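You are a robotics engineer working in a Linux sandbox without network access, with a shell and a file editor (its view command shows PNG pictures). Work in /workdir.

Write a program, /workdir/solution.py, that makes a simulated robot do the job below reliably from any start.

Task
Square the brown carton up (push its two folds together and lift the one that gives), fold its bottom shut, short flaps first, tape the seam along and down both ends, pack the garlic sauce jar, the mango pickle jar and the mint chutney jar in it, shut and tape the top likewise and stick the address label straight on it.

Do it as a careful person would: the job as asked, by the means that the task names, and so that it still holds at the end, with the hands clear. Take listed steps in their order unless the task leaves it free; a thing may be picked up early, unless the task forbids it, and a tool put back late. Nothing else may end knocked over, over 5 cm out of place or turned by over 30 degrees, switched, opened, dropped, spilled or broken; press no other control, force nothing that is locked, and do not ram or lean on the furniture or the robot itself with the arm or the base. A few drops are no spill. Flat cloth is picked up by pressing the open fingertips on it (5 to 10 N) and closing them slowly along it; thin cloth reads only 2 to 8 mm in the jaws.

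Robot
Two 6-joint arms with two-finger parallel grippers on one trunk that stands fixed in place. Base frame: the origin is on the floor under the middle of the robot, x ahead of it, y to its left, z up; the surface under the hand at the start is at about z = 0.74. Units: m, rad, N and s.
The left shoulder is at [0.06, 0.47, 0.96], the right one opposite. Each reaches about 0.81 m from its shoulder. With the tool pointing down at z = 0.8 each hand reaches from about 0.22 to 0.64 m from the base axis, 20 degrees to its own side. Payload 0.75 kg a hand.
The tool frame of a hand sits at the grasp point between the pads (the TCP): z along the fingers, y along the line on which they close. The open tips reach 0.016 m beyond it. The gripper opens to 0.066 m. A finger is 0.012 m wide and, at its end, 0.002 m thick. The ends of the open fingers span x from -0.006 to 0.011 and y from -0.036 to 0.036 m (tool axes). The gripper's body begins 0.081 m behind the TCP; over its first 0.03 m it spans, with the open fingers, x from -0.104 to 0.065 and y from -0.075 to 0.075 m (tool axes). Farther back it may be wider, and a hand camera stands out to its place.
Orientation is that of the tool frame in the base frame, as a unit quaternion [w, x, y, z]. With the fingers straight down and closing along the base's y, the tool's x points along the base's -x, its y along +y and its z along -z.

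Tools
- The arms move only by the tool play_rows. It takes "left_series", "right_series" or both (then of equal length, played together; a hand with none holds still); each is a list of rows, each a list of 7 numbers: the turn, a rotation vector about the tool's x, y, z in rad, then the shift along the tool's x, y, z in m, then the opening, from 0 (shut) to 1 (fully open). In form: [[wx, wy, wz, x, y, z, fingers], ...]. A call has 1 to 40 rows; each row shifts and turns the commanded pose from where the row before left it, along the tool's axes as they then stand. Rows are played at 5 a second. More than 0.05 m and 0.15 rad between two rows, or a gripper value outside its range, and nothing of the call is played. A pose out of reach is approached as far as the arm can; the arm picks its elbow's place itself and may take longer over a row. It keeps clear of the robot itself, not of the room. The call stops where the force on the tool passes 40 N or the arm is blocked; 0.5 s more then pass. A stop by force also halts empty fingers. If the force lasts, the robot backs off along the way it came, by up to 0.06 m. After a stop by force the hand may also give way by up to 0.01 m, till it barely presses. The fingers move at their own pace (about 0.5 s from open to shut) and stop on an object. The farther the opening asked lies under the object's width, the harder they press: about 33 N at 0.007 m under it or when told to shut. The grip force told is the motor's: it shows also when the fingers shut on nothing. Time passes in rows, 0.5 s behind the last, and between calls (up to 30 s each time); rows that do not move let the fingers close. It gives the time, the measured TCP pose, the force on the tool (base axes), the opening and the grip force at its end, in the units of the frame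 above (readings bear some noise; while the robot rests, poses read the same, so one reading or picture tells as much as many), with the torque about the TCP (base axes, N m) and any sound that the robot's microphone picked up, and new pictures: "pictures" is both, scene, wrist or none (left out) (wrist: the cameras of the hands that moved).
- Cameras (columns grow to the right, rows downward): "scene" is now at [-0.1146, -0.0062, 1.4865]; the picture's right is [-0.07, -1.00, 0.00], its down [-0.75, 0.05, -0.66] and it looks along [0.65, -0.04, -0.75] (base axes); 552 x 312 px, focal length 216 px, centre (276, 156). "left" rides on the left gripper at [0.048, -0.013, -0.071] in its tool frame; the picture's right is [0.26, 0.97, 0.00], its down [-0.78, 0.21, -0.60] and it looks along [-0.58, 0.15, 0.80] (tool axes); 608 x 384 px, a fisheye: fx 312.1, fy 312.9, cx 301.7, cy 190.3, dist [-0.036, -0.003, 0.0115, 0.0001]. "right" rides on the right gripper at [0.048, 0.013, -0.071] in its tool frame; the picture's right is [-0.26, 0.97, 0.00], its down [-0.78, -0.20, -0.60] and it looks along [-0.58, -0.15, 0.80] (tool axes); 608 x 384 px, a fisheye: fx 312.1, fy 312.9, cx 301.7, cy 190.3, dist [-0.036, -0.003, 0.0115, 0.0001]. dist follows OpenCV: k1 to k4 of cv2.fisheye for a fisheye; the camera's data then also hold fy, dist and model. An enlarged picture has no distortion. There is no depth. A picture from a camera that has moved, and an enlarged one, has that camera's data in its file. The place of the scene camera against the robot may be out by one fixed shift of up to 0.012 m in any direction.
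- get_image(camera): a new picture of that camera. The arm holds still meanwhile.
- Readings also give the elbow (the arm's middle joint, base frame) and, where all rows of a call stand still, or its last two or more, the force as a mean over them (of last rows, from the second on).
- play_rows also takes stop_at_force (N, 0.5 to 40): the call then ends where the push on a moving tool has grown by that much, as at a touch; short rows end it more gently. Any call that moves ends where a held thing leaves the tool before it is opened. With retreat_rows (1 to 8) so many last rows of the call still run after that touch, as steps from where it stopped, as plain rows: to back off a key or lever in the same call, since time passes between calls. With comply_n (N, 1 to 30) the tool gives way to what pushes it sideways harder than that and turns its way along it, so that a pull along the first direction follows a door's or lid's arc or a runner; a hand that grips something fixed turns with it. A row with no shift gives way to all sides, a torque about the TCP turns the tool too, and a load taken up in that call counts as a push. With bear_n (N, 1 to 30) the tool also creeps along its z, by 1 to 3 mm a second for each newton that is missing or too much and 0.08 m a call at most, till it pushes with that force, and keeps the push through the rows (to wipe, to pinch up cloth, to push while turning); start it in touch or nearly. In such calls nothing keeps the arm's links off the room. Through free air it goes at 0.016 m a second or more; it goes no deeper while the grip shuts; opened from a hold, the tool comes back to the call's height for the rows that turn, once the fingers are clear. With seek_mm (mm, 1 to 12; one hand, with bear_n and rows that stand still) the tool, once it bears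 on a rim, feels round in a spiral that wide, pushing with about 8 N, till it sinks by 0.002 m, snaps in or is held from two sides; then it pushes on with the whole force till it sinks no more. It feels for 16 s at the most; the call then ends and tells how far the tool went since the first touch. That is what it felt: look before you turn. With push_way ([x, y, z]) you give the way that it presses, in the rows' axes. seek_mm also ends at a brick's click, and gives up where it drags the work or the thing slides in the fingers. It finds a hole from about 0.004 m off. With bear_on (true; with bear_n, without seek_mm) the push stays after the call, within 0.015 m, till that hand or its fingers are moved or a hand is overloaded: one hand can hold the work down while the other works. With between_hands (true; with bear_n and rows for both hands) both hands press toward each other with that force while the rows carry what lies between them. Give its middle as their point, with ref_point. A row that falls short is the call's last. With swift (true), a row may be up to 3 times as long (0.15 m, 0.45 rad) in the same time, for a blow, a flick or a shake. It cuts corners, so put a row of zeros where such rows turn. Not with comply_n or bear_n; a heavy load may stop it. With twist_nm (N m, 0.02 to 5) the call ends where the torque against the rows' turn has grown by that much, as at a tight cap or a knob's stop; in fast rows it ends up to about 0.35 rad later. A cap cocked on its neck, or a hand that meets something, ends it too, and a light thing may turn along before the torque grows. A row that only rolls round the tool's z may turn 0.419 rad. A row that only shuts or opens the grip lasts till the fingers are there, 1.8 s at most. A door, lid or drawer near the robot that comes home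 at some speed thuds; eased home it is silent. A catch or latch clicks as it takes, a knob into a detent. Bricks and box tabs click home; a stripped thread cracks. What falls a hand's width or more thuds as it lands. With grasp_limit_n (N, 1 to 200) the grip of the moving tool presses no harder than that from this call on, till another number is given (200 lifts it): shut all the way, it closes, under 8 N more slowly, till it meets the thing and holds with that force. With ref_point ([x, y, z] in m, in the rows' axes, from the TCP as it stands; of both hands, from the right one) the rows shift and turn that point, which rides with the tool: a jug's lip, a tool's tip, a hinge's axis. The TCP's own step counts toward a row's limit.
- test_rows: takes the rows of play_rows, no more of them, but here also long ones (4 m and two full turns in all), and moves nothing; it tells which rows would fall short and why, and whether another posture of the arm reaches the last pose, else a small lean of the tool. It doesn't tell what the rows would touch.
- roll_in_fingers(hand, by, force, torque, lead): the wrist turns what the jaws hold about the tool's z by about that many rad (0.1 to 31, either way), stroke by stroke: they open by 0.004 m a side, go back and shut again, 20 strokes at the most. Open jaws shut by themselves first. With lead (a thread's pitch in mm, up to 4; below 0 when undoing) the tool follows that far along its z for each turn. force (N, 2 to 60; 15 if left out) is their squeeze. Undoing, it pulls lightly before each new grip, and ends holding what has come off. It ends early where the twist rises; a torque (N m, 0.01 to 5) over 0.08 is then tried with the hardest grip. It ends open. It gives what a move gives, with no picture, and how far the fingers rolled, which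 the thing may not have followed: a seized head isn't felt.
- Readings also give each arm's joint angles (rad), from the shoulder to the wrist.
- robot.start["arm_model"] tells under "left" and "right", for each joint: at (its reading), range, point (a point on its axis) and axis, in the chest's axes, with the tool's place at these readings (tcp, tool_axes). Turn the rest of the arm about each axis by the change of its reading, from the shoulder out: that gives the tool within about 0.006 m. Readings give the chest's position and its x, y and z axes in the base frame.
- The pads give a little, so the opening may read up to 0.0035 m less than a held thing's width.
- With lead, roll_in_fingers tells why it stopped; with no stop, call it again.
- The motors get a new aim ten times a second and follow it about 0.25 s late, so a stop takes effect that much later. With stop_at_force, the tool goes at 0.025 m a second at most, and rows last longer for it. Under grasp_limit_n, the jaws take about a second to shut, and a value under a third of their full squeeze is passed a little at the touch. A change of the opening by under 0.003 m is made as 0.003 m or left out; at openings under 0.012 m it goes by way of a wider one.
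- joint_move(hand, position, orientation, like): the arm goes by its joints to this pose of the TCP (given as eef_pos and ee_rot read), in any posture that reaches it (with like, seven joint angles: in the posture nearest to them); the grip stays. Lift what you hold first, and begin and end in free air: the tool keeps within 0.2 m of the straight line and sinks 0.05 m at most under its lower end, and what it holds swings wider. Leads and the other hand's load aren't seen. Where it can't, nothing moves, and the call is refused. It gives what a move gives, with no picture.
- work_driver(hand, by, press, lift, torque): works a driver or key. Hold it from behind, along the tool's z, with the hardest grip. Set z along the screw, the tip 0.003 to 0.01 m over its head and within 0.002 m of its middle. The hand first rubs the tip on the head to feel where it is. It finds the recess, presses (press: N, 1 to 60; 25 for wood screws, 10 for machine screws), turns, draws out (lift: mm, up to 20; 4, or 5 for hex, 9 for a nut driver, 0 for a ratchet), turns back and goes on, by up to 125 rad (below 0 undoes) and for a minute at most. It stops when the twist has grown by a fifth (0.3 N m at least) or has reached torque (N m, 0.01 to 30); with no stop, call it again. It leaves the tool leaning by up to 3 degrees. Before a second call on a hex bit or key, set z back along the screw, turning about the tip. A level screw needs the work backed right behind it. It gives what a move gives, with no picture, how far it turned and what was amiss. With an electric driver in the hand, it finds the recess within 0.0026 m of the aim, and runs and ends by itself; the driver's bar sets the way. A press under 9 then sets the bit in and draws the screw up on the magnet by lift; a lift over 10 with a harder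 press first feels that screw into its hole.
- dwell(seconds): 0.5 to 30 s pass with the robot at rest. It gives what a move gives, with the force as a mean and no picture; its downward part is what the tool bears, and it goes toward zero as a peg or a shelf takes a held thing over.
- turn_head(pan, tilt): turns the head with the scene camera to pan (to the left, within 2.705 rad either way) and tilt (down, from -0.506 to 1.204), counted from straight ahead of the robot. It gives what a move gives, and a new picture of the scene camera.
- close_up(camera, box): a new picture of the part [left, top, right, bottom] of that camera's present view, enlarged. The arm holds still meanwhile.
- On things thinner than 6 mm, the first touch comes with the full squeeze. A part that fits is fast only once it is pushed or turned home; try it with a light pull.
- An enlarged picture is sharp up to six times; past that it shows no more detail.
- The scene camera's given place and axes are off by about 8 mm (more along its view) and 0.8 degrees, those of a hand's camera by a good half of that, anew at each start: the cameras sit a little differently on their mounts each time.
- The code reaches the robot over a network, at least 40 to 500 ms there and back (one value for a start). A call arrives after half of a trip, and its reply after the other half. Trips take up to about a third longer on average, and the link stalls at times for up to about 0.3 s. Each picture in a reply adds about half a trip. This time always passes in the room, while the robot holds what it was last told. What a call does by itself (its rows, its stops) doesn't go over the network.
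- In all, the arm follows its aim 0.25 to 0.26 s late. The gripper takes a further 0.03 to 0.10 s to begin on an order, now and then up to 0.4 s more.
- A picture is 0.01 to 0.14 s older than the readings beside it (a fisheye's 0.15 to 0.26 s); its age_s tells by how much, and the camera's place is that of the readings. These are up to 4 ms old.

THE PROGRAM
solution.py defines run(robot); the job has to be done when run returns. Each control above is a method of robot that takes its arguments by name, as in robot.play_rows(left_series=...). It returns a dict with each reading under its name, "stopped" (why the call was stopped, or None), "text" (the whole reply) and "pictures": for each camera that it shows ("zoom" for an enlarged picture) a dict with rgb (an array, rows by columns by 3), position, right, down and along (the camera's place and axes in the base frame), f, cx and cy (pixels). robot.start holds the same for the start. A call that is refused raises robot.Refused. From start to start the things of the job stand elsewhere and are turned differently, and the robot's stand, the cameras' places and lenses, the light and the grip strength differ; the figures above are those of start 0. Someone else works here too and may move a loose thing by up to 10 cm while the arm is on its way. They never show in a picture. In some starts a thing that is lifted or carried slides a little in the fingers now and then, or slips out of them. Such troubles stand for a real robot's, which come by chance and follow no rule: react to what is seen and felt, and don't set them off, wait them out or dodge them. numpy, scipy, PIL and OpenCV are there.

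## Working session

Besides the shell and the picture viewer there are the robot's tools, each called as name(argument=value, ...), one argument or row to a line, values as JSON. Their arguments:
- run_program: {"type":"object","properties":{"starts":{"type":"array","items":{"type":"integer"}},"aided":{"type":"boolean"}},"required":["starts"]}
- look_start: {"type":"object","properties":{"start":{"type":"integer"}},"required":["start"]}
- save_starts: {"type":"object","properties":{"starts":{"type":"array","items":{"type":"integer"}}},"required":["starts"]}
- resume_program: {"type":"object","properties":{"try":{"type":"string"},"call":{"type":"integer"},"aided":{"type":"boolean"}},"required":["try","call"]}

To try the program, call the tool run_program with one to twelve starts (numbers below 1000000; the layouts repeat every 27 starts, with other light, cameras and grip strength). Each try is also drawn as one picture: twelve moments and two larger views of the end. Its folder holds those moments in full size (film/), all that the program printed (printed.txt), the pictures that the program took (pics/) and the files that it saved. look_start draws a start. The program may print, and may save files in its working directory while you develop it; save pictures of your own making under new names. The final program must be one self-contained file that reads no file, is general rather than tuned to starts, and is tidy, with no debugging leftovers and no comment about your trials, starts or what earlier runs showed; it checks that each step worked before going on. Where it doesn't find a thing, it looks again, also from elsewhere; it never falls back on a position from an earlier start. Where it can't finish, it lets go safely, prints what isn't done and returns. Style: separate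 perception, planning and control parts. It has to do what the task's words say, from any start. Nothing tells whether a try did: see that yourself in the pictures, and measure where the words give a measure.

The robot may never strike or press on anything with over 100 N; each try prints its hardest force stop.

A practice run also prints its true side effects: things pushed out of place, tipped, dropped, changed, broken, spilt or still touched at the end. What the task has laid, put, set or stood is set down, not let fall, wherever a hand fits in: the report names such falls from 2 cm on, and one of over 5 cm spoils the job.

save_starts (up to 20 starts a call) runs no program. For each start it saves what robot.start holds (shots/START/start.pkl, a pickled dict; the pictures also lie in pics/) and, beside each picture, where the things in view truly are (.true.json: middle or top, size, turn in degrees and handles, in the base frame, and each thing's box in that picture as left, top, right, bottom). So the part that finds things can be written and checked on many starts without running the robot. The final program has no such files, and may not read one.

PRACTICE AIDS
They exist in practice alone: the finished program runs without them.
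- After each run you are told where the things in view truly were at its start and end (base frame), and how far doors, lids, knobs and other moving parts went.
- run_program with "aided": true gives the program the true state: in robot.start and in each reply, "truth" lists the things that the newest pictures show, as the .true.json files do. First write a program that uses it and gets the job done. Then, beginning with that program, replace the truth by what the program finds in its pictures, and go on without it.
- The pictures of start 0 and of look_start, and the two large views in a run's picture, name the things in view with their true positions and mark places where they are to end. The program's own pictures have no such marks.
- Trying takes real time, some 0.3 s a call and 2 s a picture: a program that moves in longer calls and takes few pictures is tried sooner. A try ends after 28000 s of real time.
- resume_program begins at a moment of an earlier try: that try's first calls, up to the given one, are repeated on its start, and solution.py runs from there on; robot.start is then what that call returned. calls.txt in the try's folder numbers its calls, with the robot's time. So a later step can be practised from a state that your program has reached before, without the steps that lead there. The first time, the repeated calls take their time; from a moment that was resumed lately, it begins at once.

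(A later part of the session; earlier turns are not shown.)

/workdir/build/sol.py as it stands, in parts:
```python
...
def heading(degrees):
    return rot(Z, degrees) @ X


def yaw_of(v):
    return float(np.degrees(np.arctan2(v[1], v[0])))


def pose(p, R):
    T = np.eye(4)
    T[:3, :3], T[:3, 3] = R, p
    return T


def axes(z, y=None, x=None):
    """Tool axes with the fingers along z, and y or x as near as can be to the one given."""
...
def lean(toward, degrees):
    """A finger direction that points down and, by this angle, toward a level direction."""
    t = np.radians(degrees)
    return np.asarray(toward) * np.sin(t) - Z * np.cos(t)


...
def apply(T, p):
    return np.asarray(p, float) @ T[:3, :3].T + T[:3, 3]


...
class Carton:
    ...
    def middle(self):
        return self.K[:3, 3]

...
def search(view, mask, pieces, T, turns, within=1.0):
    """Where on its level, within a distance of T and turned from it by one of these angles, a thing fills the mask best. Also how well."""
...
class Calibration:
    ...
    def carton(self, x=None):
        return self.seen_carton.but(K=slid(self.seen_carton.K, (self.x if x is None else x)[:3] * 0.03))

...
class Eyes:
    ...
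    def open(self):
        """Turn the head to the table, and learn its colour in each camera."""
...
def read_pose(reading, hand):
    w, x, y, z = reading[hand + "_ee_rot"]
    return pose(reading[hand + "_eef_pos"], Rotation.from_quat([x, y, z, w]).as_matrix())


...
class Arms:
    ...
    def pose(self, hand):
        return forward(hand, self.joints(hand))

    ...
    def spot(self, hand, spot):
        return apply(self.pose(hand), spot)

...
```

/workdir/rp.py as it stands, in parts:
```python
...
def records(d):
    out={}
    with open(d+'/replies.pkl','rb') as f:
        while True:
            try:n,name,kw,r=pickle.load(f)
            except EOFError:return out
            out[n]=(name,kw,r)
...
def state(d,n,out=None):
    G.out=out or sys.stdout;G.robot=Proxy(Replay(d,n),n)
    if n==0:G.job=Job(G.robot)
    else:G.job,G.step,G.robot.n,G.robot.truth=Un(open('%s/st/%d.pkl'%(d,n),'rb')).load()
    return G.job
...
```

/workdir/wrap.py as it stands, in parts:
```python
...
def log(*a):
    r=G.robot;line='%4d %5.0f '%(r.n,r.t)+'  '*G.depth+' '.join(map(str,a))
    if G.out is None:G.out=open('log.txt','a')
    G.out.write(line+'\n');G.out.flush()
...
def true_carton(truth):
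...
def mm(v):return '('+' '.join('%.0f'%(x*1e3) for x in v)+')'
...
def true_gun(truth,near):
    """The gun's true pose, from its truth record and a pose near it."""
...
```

```bash
cd /workdir; awk '$1>=185 && $1<=290' runs/093_start291/log.txt | grep -v "> start" | cut -c1-175
```

```text
 187   433   find_gun right (428 -475 769) y0.8 moved 1.5 | TRUE (426 -475 769) y0.0 tilt0 
 189   437   grasp right tape gun gap 0.0218 miss (1 -1 -1) 
 190   439 > lay_strip
 193   448   find_grip (-42 -22 -6) beta 39.9 roller-in-hand (147 23 112) | TRUE (-43 -15 -10) beta 39.3 roller-in-hand (149 35 109) 
 206   479   roll (121 -52) x1 rips 1 felt (3 0 0) gap 0.0224 TRUE roller (121 1 -50) axis [-0.07 -1.    0.05] carton (385 -140 862) y-42.9 
 207   480   roll (121 -43) x1 rips 0 felt (3 0 0) gap 0.0224 TRUE roller (121 -3 -44) axis [-0.03 -1.    0.04] carton (385 -140 862) y-42.9 
 208   482   roll (121 -34) x1 rips 0 felt (3 0 0) gap 0.0224 TRUE roller (121 -2 -36) axis [-0.06 -1.    0.05] carton (385 -140 862) y-42.9 
 209   483   roll (121 -25) x1 rips 0 felt (3 0 0) gap 0.0224 TRUE roller (121 -1 -26) axis [-0.06 -1.    0.05] carton (385 -140 862) y-42.9 
 210   484   roll (121 -16) x1 rips 0 felt (3 0 0) gap 0.0224 TRUE roller (121 -1 -17) axis [-0.06 -1.    0.05] carton (385 -140 862) y-42.9 
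 211   486   roll (121 -7) x1 rips 1 felt (3 0 0) gap 0.0224 TRUE roller (121 -0 -9) axis [-0.05 -1.    0.04] carton (385 -140 862) y-42.9 
 212   487   roll (121 2) x1 rips 0 felt (3 0 0) gap 0.0221 TRUE roller (108 7 11) axis [-0.09 -1.    0.04] carton (384 -139 862) y-43.0 
 215   491   roll (121 -7) x1.3 rips 1 felt (-25 0 0) gap 0.0218 TRUE roller (90 11 13) axis [-0.11 -0.99  0.02] carton (384 -139 862) y-43.0 
 218   495 PRINT Trouble in taping the bottom: the gun's roller does not run as it should
 218   495 > recover
 218   495   > withdraw left right
 221   500     heard snap
 221   500   > lay_gun (428 -475 769)
 228   516     find_gun right (433 -468 769) y5.1 moved 7.0 | TRUE (430 -469 769) y4.0 tilt0 
 230   524   find_jar garlic sauce jar None (384 327 749) moved 0.0 | TRUE (378 329 782) y-88.0 tilt0 
 231   524   find_jar mango pickle jar None (387 248 749) moved 0.2 | TRUE (381 250 782) y-88.0 tilt0 
 233   524   find_jar mint chutney jar None (389 168 749) moved 0.1 | TRUE (383 170 782) y-88.0 tilt0 
 234   524   find_gun None (434 -469 769) y4.6 moved 0.9 | TRUE (430 -469 769) y4.0 tilt0 
 235   524   find_carton (390 -138 861) y-43.0 sq91 stands up[85, 85, 79, 82] lo[0, 0, 0, 0] | TRUE (386 -138 861) y-43.0 z[ 0.   -0.01 -1.  ] sq90 bb90 fb90 lb90 rb90 
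 235   524 > bring TAPING
 235   524 > take_gun
 237   537   find_gun right (435 -467 769) y5.6 moved 2.0 | TRUE (430 -469 769) y4.0 tilt0 
 243   546   find_gun right (434 -468 769) y5.6 moved 1.2 | TRUE (430 -469 769) y4.0 tilt0 
 245   550   grasp right tape gun gap 0.0218 miss (-2 1 -1) 
 246   552 > lay_strip
 249   558   find_grip (-44 -24 -6) beta 42.0 roller-in-hand (144 21 119) | TRUE (-44 -13 -10) beta 41.5 roller-in-hand (146 37 115) 
 262   590   roll (121 -52) x1 rips 1 felt (4 0 0) gap 0.0226 TRUE roller (122 -2 -50) axis [-0.06 -1.    0.03] carton (386 -138 862) y-42.9 
 263   591   roll (121 -43) x1 rips 0 felt (4 0 0) gap 0.0226 TRUE roller (122 -3 -44) axis [-0.04 -1.    0.03] carton (386 -138 862) y-43.0 
 264   592   roll (121 -34) x1 rips 1 felt (4 0 0) gap 0.0226 TRUE roller (122 -2 -35) axis [-0.05 -1.    0.03] carton (386 -138 862) y-43.1 
 265   594   roll (121 -25) x1 rips 0 felt (4 0 0) gap 0.0226 TRUE roller (120 -4 -26) axis [-0.04 -1.    0.03] carton (386 -138 862) y-43.0 
 266   595   roll (121 -16) x1 rips 1 felt (4 0 0) gap 0.0226 TRUE roller (121 -2 -15) axis [-0.07 -1.    0.04] carton (386 -138 862) y-42.9 
 267   597   roll (121 -7) x1 rips 0 felt (4 0 0) gap 0.0226 TRUE roller (121 -2 -7) axis [-0.06 -1.    0.04] carton (386 -138 862) y-42.9 
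 270   601   roll (121 2) x1 rips 1 felt (-14 -0 0) gap 0.0218 TRUE roller (98 3 13) axis [-0.08 -1.    0.02] carton (385 -137 862) y-42.9 
 272   607   roll (100 14) x1 rips 0 felt (4 0 0) gap 0.0218 TRUE roller (89 -0 12) axis [-0.08 -1.   -0.  ] carton (385 -138 862) y-42.9 
 273   608   roll (100 14) x1.4 rips 0 felt (4 0 0) gap 0.0218 TRUE roller (90 -1 12) axis [-0.06 -1.    0.  ] carton (385 -138 862) y-43.1 
 274   610   roll (80 14) x1 rips 1 felt (4 0 0) gap 0.0218 TRUE roller (69 -3 12) axis [-0.06 -1.    0.  ] carton (384 -139 862) y-42.9 
 275   612   roll (60 14) x1 rips 1 felt (4 0 0) gap 0.0218 TRUE roller (49 0 12) axis [-0.1  -1.   -0.02] carton (384 -139 862) y-42.9 
 276   614   roll (40 14) x1 rips 0 felt (4 0 0) gap 0.0218 TRUE roller (28 -2 13) axis [-0.09 -1.   -0.02] carton (384 -139 862) y-42.9 
 277   615   roll (40 14) x1.4 rips 1 felt (4 0 0) gap 0.0218 TRUE roller (27 -2 13) axis [-0.06 -1.   -0.02] carton (384 -139 862) y-42.9 
 281   629   roll (20 14) x1 rips 1 felt (4 0 3) gap 0.0218 TRUE roller (8 -5 13) axis [-0.08 -1.    0.  ] carton (384 -139 862) y-43.0 
 282   631   roll (0 14) x1 rips 1 felt (4 0 3) gap 0.0218 TRUE roller (-13 -1 13) axis [-0.1  -1.   -0.02] carton (384 -139 862) y-43.0 
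 283   633   roll (-20 14) x1 rips 1 felt (4 0 3) gap 0.0218 TRUE roller (-28 1 14) axis [-0.08 -1.   -0.03] carton (384 -139 862) y-43.0 
 284   635   roll (-40 14) x1 rips 1 felt (4 0 3) gap 0.0218 TRUE roller (-49 -0 14) axis [-0.09 -1.   -0.04] carton (384 -139 862) y-42.9 
 286   638   roll (-60 14) x1 rips 1 felt (4 0 6) gap 0.0218 TRUE roller (-73 -4 14) axis [-0.09 -1.   -0.04] carton (384 -139 861) y-42.9 
 287   640   roll (-80 14) x1 rips 1 felt (4 0 6) gap 0.0218 TRUE roller (-88 -2 14) axis [-0.08 -1.   -0.05] carton (384 -139 861) y-42.9 
 288   642   roll (-100 14) x1 rips 0 felt (4 0 6) gap 0.0218 TRUE roller (-118 -3 4) axis [-0.09 -0.99 -0.05] carton (385 -141 861) y-42.8 
 289   644   roll (-100 14) x1.4 rips 0 felt (4 0 6) gap 0.0218 TRUE roller (-121 -7 -3) axis [-0.09 -1.   -0.04] carton (386 -141 861) y-43.0 
```

```bash
cd /workdir; sed -n 1,60p rp.py; sed -n 1,211p src/a_geometry.py | grep -n "JOINT_STIFF\|def joint_lag" -A6 | head -50
```

```text
"""Offline access to recorded runs."""
import sys,os,glob,pickle
sys.path.insert(0,'/workdir')
import wrap
from wrap import *
G.save=False
def folder(r,n):return '/workdir/runs/%03d_start%d'%(r,n)
@functools.cache
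def numbers(d):
    R=records(d);return dict(zip([k for k in R if not isinstance(R[k][2],str) and R[k][2]['pictures']][::-1],sorted({int(f.split('_')[0]) for f in os.listdir(d+'/pics')})[::-1]))
@functools.cache
def records(d):
    out={}
    with open(d+'/replies.pkl','rb') as f:
        while True:
            try:n,name,kw,r=pickle.load(f)
            except EOFError:return out
            out[n]=(name,kw,r)
def with_rgb(d,n,r):
    if isinstance(r,str):return r
    return {**r,'pictures':{k:{**v,'rgb':cv2.imread('%s/pics/%03d_%s.png'%(d,numbers(d)[n],k))[...,::-1].copy()} for k,v in r['pictures'].items()}}
class Replay:
    """Gives the recorded pictures in order; a motion gives the last reading before the next picture."""
    class Refused(Exception):pass
    def __init__(s,d,n=0):s.d=d;s.R=records(d);s.n=n;s.start=with_rgb(d,0,s.R[0][2]) if n==0 else {}
    def __getattr__(s,name):
        def call(**kw):
            seen=('get_image','close_up','turn_head')
            nxt=min([k for k in s.R if k>s.n and s.R[k][0] in seen],default=None)
            if nxt is None:raise Stop
            if name in seen:
                while s.R[nxt][0]!=name or s.R[nxt][1].get('camera')!=kw.get('camera'):nxt=min(k for k in s.R if k>nxt)
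                s.n=nxt;G.robot.n=nxt;return with_rgb(s.d,nxt,s.R[nxt][2])
            k=max(k for k in s.R if k<nxt and not isinstance(s.R[k][2],str) and 'left_eef_pos' in s.R[k][2])
            return {**s.R[k][2],'stopped':None,'text':''}
        return call
def state(d,n,out=None):
    G.out=out or sys.stdout;G.robot=Proxy(Replay(d,n),n)
    if n==0:G.job=Job(G.robot)
    else:G.job,G.step,G.robot.n,G.robot.truth=Un(open('%s/st/%d.pkl'%(d,n),'rb')).load()
    return G.job
def view_at(job,d,n,R=None):
    """The view of call n under the job's calibration."""
    R=R or records(d);r=with_rgb(d,n,R[n][2]);name=R[n][1].get('camera','scene');p=list(r['pictures'].values())[0];e=job.eyes
    k=max(k for k in R if k<=n and not isinstance(R[k][2],str) and 'left_eef_pos' in R[k][2]);job.arms.reading=R[k][2]
    given=e.calibration.given_scene if name=='scene' else camera_pose(p)
    return View(p,e.place(name)@np.linalg.inv(given)@camera_pose(p),e.tint[name])
def show(ims,cols,name='/workdir/tmp/m.png',scale=1):
    ims=[np.dstack([np.uint8(np.clip(i,0,1)*255)]*3) if i.ndim==2 else i for i in ims];ims=[cv2.resize(i,None,fx=scale,fy=scale,interpolation=cv2.INTER_AREA) for i in ims]
    H=max(i.shape[0] for i in ims);W=max(i.shape[1] for i in ims);ims=[np.pad(i,((0,H-i.shape[0]),(0,W-i.shape[1]),(0,0))) for i in ims];ims+=[ims[0]*0]*(-len(ims)%cols)
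    cv2.imwrite(name,np.vstack([np.hstack(ims[i:i+cols]) for i in range(0,len(ims),cols)])[...,::-1])
def draw(v,c,col=(0,255,255)):
    poses,halves=c.panels();B=Boxes(halves,0.004);W,px,_=B.edges(v,poses);d=W-v.T[:3,3];n=np.linalg.norm(d,axis=1);im=v.rgb.copy()
    for x,y in px[first_hit(v.T[:3,3],d/n[:,None],poses,halves)>n-0.001].round().astype(int):
        if 0<=x<im.shape[1] and 0<=y<im.shape[0]:im[y,x]=col
    return im
def explain(hand,poses,opening,blocks,work=None,load=None):
    for path in joint_paths(hand,poses) or [None]:
        if path is None:print('  no path');continue
        r=[]
127:JOINT_STIFFNESS = np.array([300.0, 350.0, 380.0, 90.0, 90.0, 15.0])
128-JAW = 0.066
129-TIP = 0.016
130-
131-
132-def _rz(a):
133-    c, s = np.cos(a), np.sin(a)
--
191:def joint_lag(hand, q):
192-    """How far the soft joints rest from their command: the sag, and half the friction band."""
193-    m = MIRROR[hand]
194-    elbow, wrist, T = links(hand, q)
195-    out = _rz(m * q[0])[:, 0]
196-    upper, fore, tool = (elbow - SHOULDER[hand]) @ out, (wrist - elbow) @ out, T[:3, 2] @ out
197-    frame = _rz(m * q[0]) @ _ry(q[1] + q[2])
```

```bash
cd /workdir; grep -n "def fit_grip" -B32 -A48 src/e_see.py
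```

```text
330-            return None
331-        U, fit = fit_on_level(self.sights(view), U)
332-        return None if fit.share < self.share else U if self.turns else pose(U[:3, 3], T[:3, :3])
333-
334-
335-def closed(mask, size):
336-    return cv2.morphologyEx(mask, cv2.MORPH_CLOSE, np.ones((size, size), np.uint8))
337-
338-
339-JAR_LOOKS = {name: Look(name, [drum((0, 0), 0.02, 0.0525, JAR_HEIGHT)], lambda view, tint=tint: view.like(tint, 0.4), turns=False)
340-             for name, tint in LIDS.items()}
341-GUN_ROLL = drum((0.0347, 0.008), 0.055, -0.024, 0.022)
342-GUN_LOOK = Look("tape gun", [drum((0.0375, 0.0075), 0.037, 0.0228, 0.023), rounded([-0.088, -0.017, 0], (0.129, 0.0205, 0.032), 0.004)], View.red)
343-LABEL_LOOK = Look("address label", [brick((0, 0, 0), (*LABEL, 0.0002))], lambda view: closed(view.white(), 5))
344-LEAFLET_LOOK = Look("leaflet", [np.array([[x, y, z] for x, z in ((0, 0), (0.153, 0.265)) for y in (-0.21, 0.21)])],
345-                    lambda view: closed(view.white(0.86), int(view.f[0] * 0.065)), share=0.15)
346-
347-
348-def find_lid(view, foot, within=0.02):
349-    """The foot of a jar that stands within this distance of a spot, or None. From close by a lid glares, so this goes by its edge."""
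350-    t = np.linspace(0, 2 * np.pi, 40, endpoint=False)
351-    rim, log = np.column_stack([np.cos(t), np.sin(t), 0 * t]), log_colours(view.rgb)
352-    for reach, step in ((within, 0.0015), (0.0015, 0.0003)):
353-        grid = np.arange(-reach, reach + step / 2, step)
354-        feet = foot + np.array([[x, y, 0] for x in grid for y in grid])
355-        inner, outer = (view.sample(log, view.project(feet[:, None] + JAR_HEIGHT * Z + radius * rim)) for radius in (0.0183, 0.0207))
356-        across, along = (np.linalg.norm(inner - other, axis=2) for other in (outer, np.roll(inner, 1, axis=1)))
357-        score = (np.tanh(across / 0.3) - np.tanh(along / 0.6)).mean(axis=1)
358-        foot = feet[score.argmax()]
359-    return foot if score.max() > 0.55 else None
360-
361-
362:def fit_grip(view, hand, grip):
363-    """The hand's pose on the gun that it took with this grip and that has drooped since, and the share of the outline that is found."""
364-    red = view.red()
365-    sights = [Sight(view, Hull(GUN_ROLL), np.maximum(view.like(ORANGE, 0.35), red))] + [Sight(view, Hull(p), red) for p in GUN_LOOK.pieces]
366-
367-    def fit(droop):
368-        def build(x):
369-            gun = hand @ np.linalg.inv(drooped(grip, droop + 6 * x[0]))
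370-            return nudged(gun, x[1:] * np.repeat([0.003, 0.012], 3))[None], view.T
371-
372-        return Fit(sights, build, 7, narrowing(view, hand[:3, 3], 0.012))
373-
374-    best = max(map(fit, (0, 6, 12, 18)), key=lambda f: f.matched)
375-    return np.linalg.inv(best.poses[0]) @ hand, best.share
376-
377-
378-def find_edge(view):
379-    """How far ahead the table begins."""
380-    xs, green = np.arange(0.15, 0.5, 0.002), view.like(GREEN_TABLE, 0.1) * (1 - view.dark)
381-    lines = view.sample(green, view.project(np.array([[[x, y, TABLE] for x in xs] for y in np.linspace(-0.3, 0.3, 25)])))
382-    return float(np.median(xs[np.cumsum(0.5 - lines, axis=1)[:, :100].argmax(axis=1)]))
383-
384-
385-def search_carton(view, carton, within, turns):
386-    """Where a carton of this shape fills the brown of a view best, and how well."""
387-    K, score = search(view, view.like(BROWN, 0.22), carton.but(K=np.eye(4)).corners(), carton.K, turns, within)
388-    return carton.but(K=K), score
389-
390-
391-def fit_carton(view, carton, off=0.02):
392-    """The carton whose outline matches the view, from one that is this far off; also the share of the outline that is found."""
393-    def state(x):
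394-        flaps = dict(lower=carton.lower + 2 * x[4:8] * (min(carton.lower) < 45), upper=carton.upper + 4 * x[8:] * (not carton.taped())) if len(x) > 4 else {}
395-        return carton.but(K=slid(carton.K, x[:3] * [0.02, 0.02, 0.2]), square=carton.square + 8 * x[3] * (carton.square != FLAT), **flaps).rested()
396-
397-    sight = Sight(view, Boxes(carton.panels()[1]), view.brown)
398-    fit = Fit([sight], lambda x: (state(x).panels()[0], view.T), 12 if carton.stands() else 4, narrowing(view, carton.middle(), off))
399-    return state(fit.x).but(lower=carton.lower), fit.share
400-
401-
402-def find_flaps(view, carton):
403-    """The carton with its upper flaps where the corrugation shows on their ends. Where none shows, an end is turned away or hidden."""
404-    grain = np.sqrt(np.maximum(cv2.cornerMinEigenVal(np.log(np.exp(view.light) + 12), 5), 0))
405-    ridges = np.tanh(cv2.morphologyEx(grain, cv2.MORPH_TOPHAT, np.ones((13, 13), np.uint8)) / 0.12)
406-    end = np.linspace([-0.9, 0, 1], [0.9, 0, 1], 30)
407-
408-    def support(side, angle):
409-        poses, halves = carton.folded(side, angle).panels()
410-        points = apply(poses[8 + side], end * halves[8 + side])
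```

```bash
cd /workdir; cat > tmp/w1.py <<'EOF'
import sys;sys.path.insert(0,'/workdir')
from rp import *
run=int(sys.argv[1]);part=sys.argv[2]
for d in sorted(glob.glob('/workdir/runs/%03d_*'%run)):
    if len(sys.argv)>3 and d.split('start')[1] not in sys.argv[3:]:continue
    R=records(d);print('==',d.split('start')[1]);g0=0;rih=None;line=''
    for l in open(d+'/log.txt'):
        m=re.search(r'grasp right tape gun gap ([\d.]+)',l)
        if m:g0=float(m[1]);force=R[int(l.split()[0])][2]['right_grasp_force']
        m=re.search(r'find_grip .*TRUE \((\S+) (\S+) (\S+)\) beta ([\d.]+) roller-in-hand \((\S+) (\S+) (\S+)\)',l)
        if m:
            if line:print(line)
            rih=np.array([float(m[i]) for i in (5,6,7)])*1e-3;b=float(m[4]);line=' %s b%.0f G%.0f:'%(l.split()[0],b,force)
        m=re.search(r'roll \((\S+) (\S+)\) x(\S+) rips (\d+) felt \((\S+) \S+ (\S+)\) gap ([\d.]+) TRUE roller \((\S+) (\S+) (\S+)\).* y(\S+)',l)
        if m and int(m[1])==(121 if part=='U' else -121):
            r=R[int(l.split()[0])][2];T=read_pose(r,'right');tq=np.array(r['right_torque']);z=T[:3,2]
            grip=pose([-0.043,-0.015,-0.007],axes(lean(X,b),y=-Y));com=T[:3,:3]@apply(np.linalg.inv(grip),[0.02,0,0])
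            tg=np.cross(com,-4.5*Z)@z;n=heading(float(m[11]))*(1 if part=='U' else -1);lever=np.cross(T[:3,:3]@rih,n)@z
            F=(tq@z-tg)/lever
            line+=' %s%s/%s:%.1f/%.0f'%('*' if int(m[4]) else '',m[10],m[9],F,(float(m[7])-g0)*1e4)
    print(line)
EOF
python3 tmp/w1.py 93 U
```

```text
== 271
 193 b35 G33: *-45/-1:4.4/2 *-40/-4:4.7/2 -31/-4:4.4/2 -21/-3:4.4/2 *-13/-3:4.0/2 -3/-2:3.4/2 *14/4:3.0/-1
 507 b40 G33: *-40/-3:4.0/3 -37/-3:4.4/3 -27/-3:4.7/3 *-18/-3:4.9/3 -10/-2:5.5/3 0/-4:3.7/3 *16/6:3.0/-2
== 272
 201 b49 G28: -53/-1:5.8/0 -47/-1:3.8/0 -38/-1:4.2/0 -31/-2:3.1/0 *-20/1:4.0/0 -14/1:4.1/0 -3/1:2.7/0 *14/0:1.7/0 13/1:-1.2/0
 249 b45 G28: *-51/-2:4.7/3 -45/0:4.3/3 -36/-1:4.4/3 -27/1:3.7/3 -19/2:3.7/3 -9/3:3.1/3 14/1:0.2/0
 323 b37 G28: -57/6:3.9/-3 -46/20:3.4/-3 -42/20:3.2/-3 -34/22:3.0/-3 -23/21:3.0/-3 -17/22:3.1/-3 -9/22:3.0/-3 -17/25:4.8/0 -23/24:4.8/0 -33/25:5.1/0 -43/24:5.0/0 -53/26:5.1/0 -61/22:5.6/0 -60/24:4.7/3 -51/23:4.8/3 -43/25:4.5/3 -33/26:4.3/3 -23/23:3.9/3 -15/27:3.2/3
== 276
 181 b38 G33: *-49/-0:4.2/3 -41/-3:4.7/3 *-34/-1:5.8/3 -25/-1:4.8/3 *-17/0:4.7/3 -7/-1:4.5/3 *13/6:-0.2/0
 468 b38 G33: *-45/-0:4.8/3 -40/-2:4.7/3 *-29/-1:5.4/3 -22/-1:4.6/3 *-11/-2:3.9/3 0/0:3.5/3 *15/0:3.3/0
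 551 b34 G32: *-42/-0:3.9/5 -35/-1:4.4/5 -26/-2:4.1/5 *-16/-3:4.3/5 *-10/-1:4.5/5 8/2:0.8/3 *16/2:0.4/0
== 278
 194 b51 G21: *-52/-12:6.1/4 -48/-12:6.4/7 -39/-13:6.8/7 *-31/-12:6.0/7 -21/-13:5.1/7 -12/-13:5.4/7 -3/-12:4.5/7 *-7/-11:5.8/7 -16/-14:5.4/7 *-26/-10:5.3/7 -35/-10:5.5/7 *-44/-11:6.1/7 -53/-11:6.3/7 -50/-13:6.1/7 -40/-15:6.4/11 -33/-15:5.8/11 -23/-12:5.9/11 -13/-14:5.4/11 -4/-13:4.8/11
 294 b52 G21: *-48/-12:6.2/4 -43/-11:4.9/4 -33/-12:4.7/4 *-25/-12:5.1/4 -16/-11:6.0/4 *-7/-12:5.3/4 6/-9:0.3/4
 383 b52 G21: *-51/-10:6.7/4 -45/-12:6.2/7 *-36/-14:6.3/7 -28/-11:5.5/7 -20/-10:4.6/7 *-11/-11:6.9/7 3/-10:2.7/7
 474 b52 G21: *-51/-15:5.7/4 -45/-10:5.0/4 -36/-12:5.5/4 -26/-14:5.5/4 -17/-10:5.8/4 -9/-13:5.1/4 5/-11:1.4/7 *8/-9:3.4/0 9/-9:0.9/0
 524 b52 G21: *-48/-12:6.2/7 -41/-11:4.9/7 -33/-11:5.3/7 -24/-10:5.5/7 -16/-12:5.8/7 *-6/-12:5.2/11 9/-8:-0.0/7 *9/-10:1.1/7 9/-7:0.4/0 9/-8:-0.1/0
 573 b51 G21: *-48/-10:6.2/4 -42/-11:6.0/4 -36/-11:6.0/4 *-26/-12:5.2/4 -16/-11:5.0/4 -9/-12:5.2/4 6/-9:1.0/4 *9/-8:0.7/4 8/-9:0.2/0
 618 b52 G21: *-45/-10:6.3/4 -40/-12:5.6/4 -32/-10:5.5/4 *-23/-11:5.6/4 -14/-10:6.2/4 -5/-10:5.4/4 10/-8:-0.2/4 *10/-8:2.6/0 9/-10:0.8/0
== 285
 223 b38 G29: *-50/-1:4.2/2 -43/-1:4.5/2 *-34/1:4.3/2 -26/1:4.9/2 -19/1:4.6/2 *-9/2:3.8/2 *6/3:0.9/2
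 543 b40 G29: *-43/-3:4.1/1 -37/-5:4.1/1 *-30/-3:4.3/1 -22/-4:4.5/1 *-12/-5:4.1/1 -1/-2:3.1/1 10/-1:-0.0/1
 648 b36 G29: *-53/-12:6.7/15 *-47/-11:5.8/15 -39/-11:5.6/15 *-29/-12:5.7/15 -21/-12:6.0/15 *-12/-12:5.4/15 -1/-9:4.1/15
== 286
 219 b49 G29: *-49/-7:6.6/4 -39/-7:4.9/4 *-32/-6:5.4/4 -26/-6:4.6/4 -17/-6:4.8/4 -6/-5:4.8/4 8/-3:0.0/4 *13/1:4.1/0 13/1:1.0/0
 269 b49 G28: *-47/-7:3.8/4 -38/-5:4.5/4 -30/-6:3.9/4 -21/-7:4.3/4 -14/-4:4.2/4 -5/-5:4.2/4 *14/1:1.9/0 13/0:0.5/0 13/-0:-2.1/0
 319 b48 G29: *-50/-8:5.6/4 -45/-7:5.1/4 *-35/-8:4.6/4 -25/-9:5.0/4 *-16/-5:5.2/4 -6/-8:4.5/4 8/-6:0.5/4
 399 b49 G28: *-49/-8:4.6/4 -41/-7:4.1/4 -34/-5:5.0/4 *-24/-5:4.5/4 -16/-6:5.5/4 -7/-5:5.3/4 *9/-3:1.2/4
 699 b50 G29: *-48/-6:3.1/4 -38/-4:3.8/4 -31/-4:4.1/4 *-23/-6:4.2/4 *-15/-9:5.8/4 -7/-7:4.7/4 *13/-4:3.0/0
== 288
 281 b38 G26: *-46/-6:3.9/0 -40/-5:3.5/0 *-33/-4:4.2/0 -25/-4:4.6/0 -15/-6:4.2/0 -8/-4:4.2/0 *9/-1:-0.1/0
 552 b41 G26: *-41/-0:4.3/2 -37/-3:4.3/2 *-26/-1:3.5/2 -18/-2:4.0/2 *-8/-1:3.7/2 6/-3:0.6/2 13/-1:-0.4/2
== 290
 205 b54 G26: *-52/-7:4.4/0 -45/-6:3.6/0 -37/-5:4.0/0 -30/-7:4.2/0 -22/-7:3.9/0 -11/-6:3.7/0 -1/-7:2.6/0 *-9/-3:4.5/0 -16/-7:5.0/0 *-27/-5:4.0/0 -35/-5:4.4/0 *-44/-4:4.2/0 -54/-6:4.5/0 -46/-10:4.4/0 *-39/-10:5.5/0 -29/-7:4.5/0 -21/-8:4.6/0 *-12/-8:4.8/0 -2/-9:3.9/0
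 513 b47 G26: *-46/1:4.3/0 -42/-3:4.1/2 -33/-3:3.2/2 -23/-5:4.0/2 -16/-3:3.5/2 -7/-3:3.2/2 *10/-1:2.7/2 9/-1:2.0/2
 558 b36 G26: *-50/-6:3.9/4 -44/-4:3.0/4 -32/-4:3.3/4 -25/-6:3.9/4 -18/-6:3.0/4 -7/-6:3.8/4 3/-2:1.8/4 *9/-1:2.6/2 9/-3:-1.3/0
 608 b48 G26: *-50/-7:4.6/2 -41/-7:3.9/2 -33/-6:4.6/2 -24/-7:4.4/2 -15/-7:3.8/2 -5/-7:4.2/2 7/-3:0.7/2 *10/-3:1.5/-2
 656 b37 G26: *-49/-5:5.7/9 -43/-9:4.9/9 -34/-7:4.2/9 *-26/-7:4.8/9 -18/-7:4.7/9 *-9/-6:4.9/9 5/-5:2.6/9
== 291
 193 b39 G30: *-50/1:3.5/6 -44/-3:4.0/6 -36/-2:3.9/6 -26/-1:3.3/6 -17/-1:4.1/6 *-9/-0:3.8/6 11/7:-0.1/3 *13/11:-0.9/0
 249 b42 G30: *-50/-2:4.3/8 -44/-3:4.0/8 *-35/-2:4.4/8 -26/-4:4.3/8 *-15/-2:4.5/8 -7/-2:4.4/8 *13/3:3.4/0
 577 b38 G30: *-49/-6:6.1/11 -43/-7:4.4/11 *-35/-6:5.7/11 -26/-7:4.8/11 *-15/-9:4.4/11 -5/-6:5.0/11 *16/4:0.1/0
== 293
 215 b39 G33: *-47/-4:4.4/2 -42/-6:3.7/2 -33/-6:4.2/2 -25/-8:4.5/2 -17/-7:4.1/2 -8/-7:4.5/2 *15/-1:2.0/0 15/-0:1.1/0
 263 b39 G33: *-47/-2:4.2/0 -42/-1:4.0/0 -33/-2:4.4/0 *-24/-3:5.2/0 *-16/-2:4.4/0 -6/-2:4.6/0 *17/3:-0.1/0
 553 b39 G33: *-47/-3:4.4/2 -42/-2:4.6/2 *-33/-3:4.7/2 -23/-4:4.3/2 *-15/-4:4.8/2 -6/-3:4.7/2 *14/4:2.5/0
== 294
 210 b37 G33: *-50/5:4.1/2 -45/6:4.6/2 -36/7:4.2/2 -26/5:4.5/2 -18/7:4.0/2 -11/5:4.0/2 *-0/4:3.9/2 3/7:2.4/2 *-10/1:3.7/2 -23/-2:6.1/2 -33/1:6.6/2 *-42/1:6.6/2 -49/-0:6.1/2 -46/1:5.8/2 *-37/1:5.7/2 -27/-0:5.9/2 -19/-1:5.8/2 *-9/1:5.6/2 1/1:4.3/2
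== 295
 197 b40 G33: *-48/1:4.1/0 -42/-1:3.7/0 -34/-0:3.8/0 -25/0:4.1/0 *-16/-2:4.0/0 -7/0:3.7/0 *16/5:-1.1/0
 516 b42 G33: *-48/1:4.1/3 -41/0:3.7/3 -33/0:4.2/3 -25/-0:4.2/3 -16/1:3.9/3 -6/-2:3.4/3 *8/3:-0.0/3 13/8:2.6/0
 564 b40 G32: *-50/2:4.6/0 -44/1:5.0/0 *-36/1:4.1/0 -26/2:4.6/0 *-19/1:4.7/0 -10/3:4.4/3 *13/6:0.7/0
```

```bash
cd /workdir; cat > tmp/w2.py <<'EOF'
import sys;sys.path.insert(0,'/workdir')
from rp import *
import io
run=int(sys.argv[1])
for d in sorted(glob.glob('/workdir/runs/%03d_*'%run)):
    if len(sys.argv)>2 and d.split('start')[1] not in sys.argv[2:]:continue
    R=records(d);print('==',d.split('start')[1]);line=''
    sts=sorted(int(f[:-4]) for f in os.listdir(d+'/st'))
    for l in open(d+'/log.txt'):
        n=int(l.split()[0]) if l.split() and l.split()[0].isdigit() else 0
        m=re.search(r'find_grip \((\S+) (\S+) (\S+)\) beta ([\d.]+) roller-in-hand \((\S+) (\S+) (\S+)\)',l)
        def bel(n):
            k=max(k for k in R if k<=n and not isinstance(R[k][2],str) and 'left_eef_pos' in R[k][2]);job.arms.reading=R[k][2]
            return apply(np.linalg.inv(lid.T),job.arms.spot('right',rih)),job.arms.pose('right')
        if m:
            if line:print(line)
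            job=state(d,max(s for s in sts if s<=n),io.StringIO());lid=Lid(job.table.carton)
            rih=np.array([float(m[i]) for i in (5,6,7)])*1e-3;b=float(m[4]);p,H=bel(n)
            tr=R[n][2]['truth'];g=pose([float(m[i])*1e-3 for i in (1,2,3)],axes(lean(X,b),y=-Y));TG=true_gun(tr,H@np.linalg.inv(g));tc=true_carton(tr)
            Rm=tc[0][:3,:3]*np.sign(np.diag(tc[0][:3,:3].T@lid.T[:3,:3]));q=Rm.T@(apply(TG,ROLLER)-tc[0][:3,3])-HALF[2]*Z
            line=' %d b%.0f air true-bel %s carton true-est %s yaw %.1f |'%(n,b,mm(q-p),mm(Rm.T@(tc[0][:3,3]-lid.carton.middle())),yaw_of(Rm[:,0])-lid.carton.yaw())
        m=re.search(r'roll \((\S+) (\S+)\) x(\S+) rips (\d+) felt \((\S+) \S+ (\S+)\) gap ([\d.]+) TRUE roller \((\S+) (\S+) (\S+)\).* y(\S+)',l)
        if m and m[3]=='1' and (int(m[1]),int(m[2])) in ((121,-52),(121,-16),(80,14),(0,14),(-80,14),(-121,-9),(-121,-37)):
            p,H=bel(n);q=np.array([float(m[i]) for i in (8,9,10)])*1e-3
            line+=' %.0f%s'%(p[1]*1e3,mm(q-p))
    print(line)
EOF
python3 tmp/w2.py 93
```

```text
== 271
 193 b36 air true-bel (-8 -2 2) carton true-est (5 5 0) yaw -0.3 | -1(-5 -0 3) -2(-5 -1 3) -2(-15 -1 -0) -1(-14 -2 -3) 0(-12 -1 -6) -4(-12 -3 -11) -4(-12 -3 -11)
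 507 b40 air true-bel (-14 -2 9) carton true-est (5 5 -1) yaw -0.4 | -0(-5 -3 7) -0(-6 -2 6) 2(-19 1 1) 6(-16 3 -3) 4(-16 1 -9) -1(-13 1 -14) -1(-13 1 -15)
== 272
 201 b50 air true-bel (-9 -3 3) carton true-est (4 7 0) yaw -0.4 | -4(-2 3 -2) -3(-0 4 -3)
 249 b46 air true-bel (-12 -5 5) carton true-est (4 7 0) yaw -0.2 | -3(-0 1 -3) -2(1 4 -4)
 323 b39 air true-bel (-6 -3 2) carton true-est (4 7 0) yaw -0.4 | -3(2 9 -2) -4(6 25 -4) -2(-5 29 -2) -1(-4 19 -2) -1(18 20 -3) -3(-3 19 -11) -2(-5 19 -13)
== 276
 181 b39 air true-bel (-5 0 2) carton true-est (-2 -1 0) yaw -0.4 | -2(-3 2 1) -2(-1 2 1) -3(-8 -1 -1) -2(-7 -2 -4) -2(-6 -2 -3) -2(-6 -1 -7) -1(-8 -2 -9)
 468 b38 air true-bel (-6 -1 5) carton true-est (-2 -1 -1) yaw -0.4 | -1(-3 1 4) -4(-1 2 4) -5(-13 -2 3) -7(-12 -4 -1) -7(-7 -6 -2) -0(-11 -7 -9) -0(-11 -8 -10)
 551 b35 air true-bel (-10 -2 8) carton true-est (-2 -1 -1) yaw -0.4 | -1(-5 1 6) -3(-5 2 6) -4(-15 -1 2) -7(-15 -4 -2) -6(-11 -5 -6) 0(-12 -6 -12) 1(-13 -7 -11)
== 278
 194 b52 air true-bel (-12 -6 7) carton true-est (-3 4 0) yaw -0.3 | -1(-2 -11 -0) -3(1 -10 -4) -2(-13 -14 0) -2(-10 -14 -4) -2(0 -15 -3) -0(-8 -13 -15) -0(-10 -10 -18)
 294 b52 air true-bel (-12 -3 8) carton true-est (-3 3 0) yaw -0.5 | -4(-2 -8 2) -4(-2 -7 1) -3(-14 -14 2) -3(-14 -13 -2) -3(-3 -12 -2) -1(-10 -9 -12) -1(-14 -7 -15)
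 383 b53 air true-bel (-11 -6 5) carton true-est (-3 3 0) yaw -0.5 | -2(-1 -8 0) -4(2 -6 -3) -3(-12 -11 0) -4(-10 -12 -3) -3(-5 -15 -3) -4(-9 -11 -13) -4(-10 -11 -13)
 474 b53 air true-bel (-13 -6 5) carton true-est (-2 3 0) yaw -0.4 | -4(-1 -11 -0) -4(-3 -6 -0)
 524 b52 air true-bel (-16 -7 8) carton true-est (-3 3 0) yaw -0.5 | -2(-2 -10 1) -1(-2 -11 1)
 573 b52 air true-bel (-8 -4 5) carton true-est (-3 3 0) yaw -0.6 | -3(-2 -7 3) -4(0 -7 1)
 618 b52 air true-bel (-12 -1 8) carton true-est (-3 3 0) yaw -0.8 | -4(-3 -6 4) -5(-2 -5 2)
== 285
 223 b38 air true-bel (-3 1 -1) carton true-est (2 1 0) yaw -0.2 | -1(-3 0 -0) -1(-1 2 -0) -2(-6 1 -2) -2(-6 -1 -2) -2(-5 -2 -2) -0(-6 -5 -7) -1(-8 -4 -9)
 543 b41 air true-bel (-11 -3 6) carton true-est (1 0 -0) yaw -0.2 | -1(-6 -2 5) -3(-4 -2 4) -2(-15 2 -0) -2(-11 -1 -5) 1(-6 -5 -6) -4(-9 -6 -13) -4(-9 -4 -13)
 648 b38 air true-bel (-17 -6 11) carton true-est (1 -0 -0) yaw -0.4 | -1(-2 -11 0) -2(-1 -10 -1) 0(-21 4 -2) 1(-19 0 -7) 3(-13 -2 -10) -1(-13 -3 -19) -1(-13 -3 -19)
== 286
 219 b49 air true-bel (-10 -2 5) carton true-est (-2 -3 0) yaw -1.1 | -3(-0 -4 1) -1(-0 -5 -0)
 269 b50 air true-bel (-7 -3 2) carton true-est (-1 -3 0) yaw -0.8 | -3(-4 -4 3) -3(-4 -1 3)
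 319 b49 air true-bel (-8 -4 2) carton true-est (-1 -3 0) yaw -1.0 | -4(-2 -4 1) -4(0 -1 0) -5(-14 -5 -0) -7(-15 -6 -3) -4(-5 -11 -2) 1(-12 -7 -12) 2(-14 -8 -15)
 399 b50 air true-bel (-8 -4 4) carton true-est (-1 -3 0) yaw -1.0 | -5(-3 -3 3) -4(-1 -2 1) -5(-15 -3 2) -4(-12 -6 -3) -3(-10 -10 -4) -0(-13 -7 -12) 1(-16 -7 -14)
 699 b50 air true-bel (-13 -2 6) carton true-est (-1 -3 -0) yaw -1.2 | -3(-5 -3 3) -5(-5 -4 3) -1(-16 -8 -2) -0(-16 -8 -5) 0(-13 -10 -8) -1(-11 -11 -13) 0(-12 -10 -14)
== 288
 281 b39 air true-bel (-8 -2 3) carton true-est (-2 -3 0) yaw 0.1 | -1(-5 -5 3) -3(-3 -3 2) -3(-13 7 -1) -1(-12 4 -4) -0(-8 5 -7) 0(-7 4 -10) 1(-9 4 -12)
 552 b42 air true-bel (-12 -5 6) carton true-est (-2 -4 -1) yaw 0.0 | 0(-3 -0 7) -2(-3 1 7) -2(-11 1 -0) -2(-10 -1 -3) -1(-10 -3 -7) -1(-8 -2 -14) -1(-10 -3 -16)
== 290
 205 b54 air true-bel (-11 -1 5) carton true-est (-5 -1 -0) yaw 0.2 | -3(-2 -4 -1) -3(-1 -4 -2) -2(-8 -7 -2) -2(-6 -7 -3) -1(-1 -8 -4) -2(-5 -6 -13) -3(-10 -4 -17)
 513 b48 air true-bel (-3 -0 2) carton true-est (-4 -1 -1) yaw 0.4 | -0(1 1 3) -3(3 0 0)
 558 b37 air true-bel (-6 -0 6) carton true-est (-4 -2 -1) yaw 0.3 | -4(-0 -2 1) -3(-0 -3 -0)
 608 b49 air true-bel (-5 -1 3) carton true-est (-4 -2 -1) yaw 0.4 | -3(-1 -4 2) -2(0 -5 1)
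 656 b38 air true-bel (-7 0 5) carton true-est (-4 -2 -1) yaw 0.4 | -2(-1 -3 1) -3(0 -4 -0) -3(-12 1 1) -1(-8 -3 -2) -2(-5 -7 -2) -2(-7 -4 -8) 1(-10 -6 -9)
== 291
 193 b40 air true-bel (-5 -3 1) carton true-est (-4 -2 0) yaw 0.3 | -0(-1 1 -1) -1(-1 -0 -1)
 249 b42 air true-bel (-9 -3 3) carton true-est (-3 -2 0) yaw 0.1 | -1(-1 -1 -2) -2(-2 0 -0) -2(-13 -1 -2) -1(-14 0 -4) -1(-11 -1 -7) -1(-11 -0 -11) 1(-13 -2 -12)
 577 b39 air true-bel (-9 -2 6) carton true-est (-3 -3 -1) yaw -0.1 | -2(-3 -4 2) -3(-0 -6 -0) -3(-15 -1 0) -4(-12 -3 -4) -3(-10 -4 -7) -1(-10 -4 -12) -2(-11 -4 -13)
== 293
 215 b40 air true-bel (-7 -3 3) carton true-est (1 5 0) yaw -0.2 | -2(-3 -2 2) -4(-2 -3 1)
 263 b40 air true-bel (-3 -1 1) carton true-est (2 5 0) yaw -0.2 | -2(-3 -0 1) -2(-1 -0 1) -4(-9 -1 1) -3(-7 -1 -2) -3(-5 -3 -4) 1(-9 -3 -7) 1(-11 -4 -9)
 553 b40 air true-bel (-6 -2 5) carton true-est (2 5 -0) yaw -0.4 | -2(-2 -1 2) -3(-2 -1 2) -4(-10 -2 1) -4(-11 -2 -2) -4(-7 -2 -4) -0(-8 -5 -9) 0(-7 -3 -9)
== 294
 210 b38 air true-bel (-6 -0 2) carton true-est (-3 2 0) yaw 0.2 | -2(-7 7 -3) -2(-6 9 -4) -3(-11 -0 -4) -1(-7 -1 -7) 0(-4 -1 -9) -0(-5 -1 -14) 2(-7 -2 -16)
== 295
 197 b40 air true-bel (1 -0 -2) carton true-est (1 -3 -0) yaw -0.6 | -2(1 3 1) -3(1 1 0) -5(-2 11 -3) -2(-1 9 -3) -2(1 10 -2) -0(-0 10 -5) 0(-4 9 -7)
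 516 b42 air true-bel (-7 2 4) carton true-est (1 -3 -0) yaw -0.9 | -1(-3 2 0) -2(-2 3 1)
 564 b40 air true-bel (-3 1 1) carton true-est (2 -4 -0) yaw -0.6 | 1(-2 1 1) -3(-0 4 -0) 1(-6 -1 0) 2(-4 -1 1) 2(-4 -1 1) -1(-7 -1 -1) 0(-10 -1 -4)
```

```bash
cd /workdir; python3 tmp/w1.py 93 D | grep -v ":$"; grep -h "roll (-121" runs/093_start285/log.txt | sed -n 5,16p | cut -c1-150
```

```text
== 271
 193 b35 G33: *-14/-7:2.1/-1 *-35/-8:4.5/0 *-40/-7:1.7/0 -50/-6:2.5/0
 507 b40 G33: *-10/0:3.6/-2 *-30/-0:4.0/0 -34/-0:2.6/0 *-44/1:2.0/0
== 272
 323 b37 G28: -16/16:3.6/0 -37/16:3.8/3 -43/17:3.2/3 -50/17:2.0/3 -51/17:5.4/7 -44/17:4.8/7 -24/16:4.3/7 -43/16:4.2/7 -47/16:2.0/7 -57/16:2.1/7
== 276
 181 b38 G33: *-11/-3:2.6/0 *-31/-4:4.1/0 *-38/-3:2.0/3 -46/-3:2.4/3
 468 b38 G33: *-13/-7:2.6/0 *-34/-7:3.7/0 *-39/-8:2.1/0 -49/-6:1.9/0
 551 b34 G32: *-15/-6:2.1/0 -35/-6:4.0/0 *-37/-6:2.4/0 *-48/-5:2.2/0
== 278
 194 b51 G21: *-16/-13:1.0/0 *-40/-13:2.1/4 -45/-10:1.8/4 -56/-10:1.5/4 -54/-13:4.4/7 -46/-13:4.0/7 -27/-11:2.8/7 -46/-12:2.8/7 -52/-12:1.9/7 -62/-12:1.2/7
 294 b52 G21: *-18/-10:1.4/0 *-40/-12:1.8/0 -48/-8:2.1/0 -57/-8:2.1/0 -57/-9:4.8/7 -48/-9:3.7/7 -29/-10:3.1/7 -48/-11:2.7/11 -54/-9:0.6/11 -64/-8:0.8/11
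 383 b52 G21: -17/-15:1.5/0 -39/-15:1.3/0 -44/-15:1.0/0 -59/-14:2.4/0 -56/-15:4.1/7 -47/-16:3.5/7 -26/-16:2.1/7 -45/-16:2.0/7 -51/-14:1.3/7 -59/-14:2.0/7
== 285
 223 b38 G29: *-10/-5:4.1/2 *-31/-6:4.2/2 -39/-5:1.9/2 *-49/-5:2.3/2
 543 b40 G29: -13/-10:1.6/-3 -34/-11:2.4/-2 -39/-8:1.1/-2 -49/-10:1.9/-2 -46/-10:3.8/0 -35/-11:3.6/0 -14/-9:3.5/0 -34/-9:2.6/0 -41/-8:1.3/0 *-50/-8:1.7/0
 648 b36 G29: *-12/-4:1.9/0 -34/-5:3.9/0 *-39/-4:2.2/0 -49/-2:1.6/0 -45/-3:4.6/2 -38/-3:4.6/3 *-18/-1:4.9/5 -37/-1:3.9/5 *-44/-1:2.8/5 *-53/-1:2.2/5
== 286
 319 b48 G29: *-12/-6:2.4/0 *-34/-6:1.8/0 *-44/-6:1.7/4 -52/-6:1.1/4
 399 b49 G28: *-13/-7:2.4/0 *-35/-6:2.6/4 *-43/-6:2.5/4 -52/-7:1.6/4
 699 b50 G29: *-12/-12:2.0/0 *-34/-11:2.6/0 *-40/-10:1.7/0 *-50/-11:1.7/0
== 288
 281 b38 G26: *-10/4:2.4/-4 *-32/5:3.1/-4 *-38/5:2.6/-4 -47/6:1.9/-4
 552 b41 G26: *-15/-3:3.2/0 *-36/-5:2.6/0 *-43/-4:2.1/0 -52/-4:1.7/2
== 290
 205 b54 G26: *-13/-8:1.8/0 *-34/-8:2.4/2 *-41/-7:2.0/2 -51/-7:1.8/2
 656 b37 G26: -14/-6:2.0/0 -34/-6:3.4/2 *-42/-5:2.2/2 -51/-4:2.5/2 *-51/-5:4.4/9 -43/-6:4.7/11 -25/-8:4.2/11 *-44/-8:4.3/11 -50/-7:2.5/11 *-59/-7:2.4/11
== 291
 249 b42 G30: *-9/-1:2.8/0 *-29/-2:2.3/0 -36/-1:1.4/0 *-45/-1:2.5/0
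 577 b38 G30: *-10/-5:3.3/0 *-32/-6:3.6/3 -36/-6:1.7/3 *-46/-5:2.3/3
== 293
 263 b39 G33: *-11/-2:2.7/0 *-33/-2:3.8/0 -38/-3:3.3/0 *-47/-2:1.6/0
 553 b39 G33: *-13/-5:3.2/0 -32/-6:3.6/0 *-36/-3:2.0/0 *-49/-2:1.8/0
== 294
 210 b37 G33: *-9/-1:3.9/2 *-31/-1:4.9/2 -37/-0:2.6/2 *-46/0:3.3/2
== 295
 197 b40 G33: *-10/10:4.7/3 *-28/10:5.0/3 -36/9:2.1/3 *-45/9:2.3/3
 564 b40 G32: -11/-2:2.4/0 *-33/-2:4.6/3 *-39/-1:2.1/3 -48/-2:1.6/3 -45/-1:6.3/3 -38/-2:6.0/3 *-16/0:4.5/6 -35/-1:4.7/6 *-41/1:2.2/6 -50/1:2.5/6
 585  1058   roll (-121 -9) x1 rips 0 felt (7 0 4) gap 0.0218 TRUE roller (-122 -10 -13) axis [-0.04 -1.   -0.05] carton (382 -137 793) y-43.8 
 588  1061   roll (-121 -27) x1 rips 0 felt (7 0 4) gap 0.0219 TRUE roller (-122 -11 -34) axis [-0.05 -1.   -0.05] carton (382 -137 793) y-43.8 
 589  1062   roll (-121 -37) x1 rips 0 felt (7 0 4) gap 0.0219 TRUE roller (-122 -8 -39) axis [-0.03 -1.   -0.05] carton (382 -137 793) y-43.8 
 590  1063   roll (-121 -47) x1 rips 0 felt (7 0 4) gap 0.0219 TRUE roller (-122 -10 -49) axis [-0.04 -1.   -0.05] carton (382 -137 793) y-43.9 
 591  1064   roll (-121 -37) x1.3 rips 0 felt (7 0 4) gap 0.0221 TRUE roller (-123 -10 -46) axis [-0.04 -1.   -0.05] carton (382 -137 793) y-43.9 
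 592  1065   roll (-121 -27) x1.3 rips 0 felt (7 0 4) gap 0.0221 TRUE roller (-122 -11 -35) axis [-0.04 -1.   -0.05] carton (382 -137 793) y-43.9 
 595  1068   roll (-121 -9) x1.3 rips 0 felt (7 0 4) gap 0.0221 TRUE roller (-122 -9 -14) axis [-0.04 -1.   -0.05] carton (382 -137 793) y-43.9 
 598  1072   roll (-121 -27) x1.3 rips 0 felt (7 0 4) gap 0.0221 TRUE roller (-122 -9 -34) axis [-0.04 -1.   -0.05] carton (382 -137 793) y-43.9 
 599  1073   roll (-121 -37) x1.3 rips 0 felt (7 0 4) gap 0.0221 TRUE roller (-122 -8 -41) axis [-0.04 -1.   -0.05] carton (382 -137 793) y-43.9 
 600  1074   roll (-121 -47) x1.3 rips 2 felt (7 0 4) gap 0.0221 TRUE roller (-122 -8 -50) axis [-0.04 -1.   -0.05] carton (382 -137 793) y-43.9 
 693  1256   roll (-121 -9) x1 rips 1 felt (11 0 10) gap 0.0219 TRUE roller (-122 -4 -12) axis [-0.05 -1.   -0.08] carton (378 -135 793) y-45.2 
 696  1259   roll (-121 -27) x1 rips 0 felt (11 0 10) gap 0.0219 TRUE roller (-122 -5 -34) axis [-0.05 -1.   -0.07] carton (378 -135 793) y-45.2 
```

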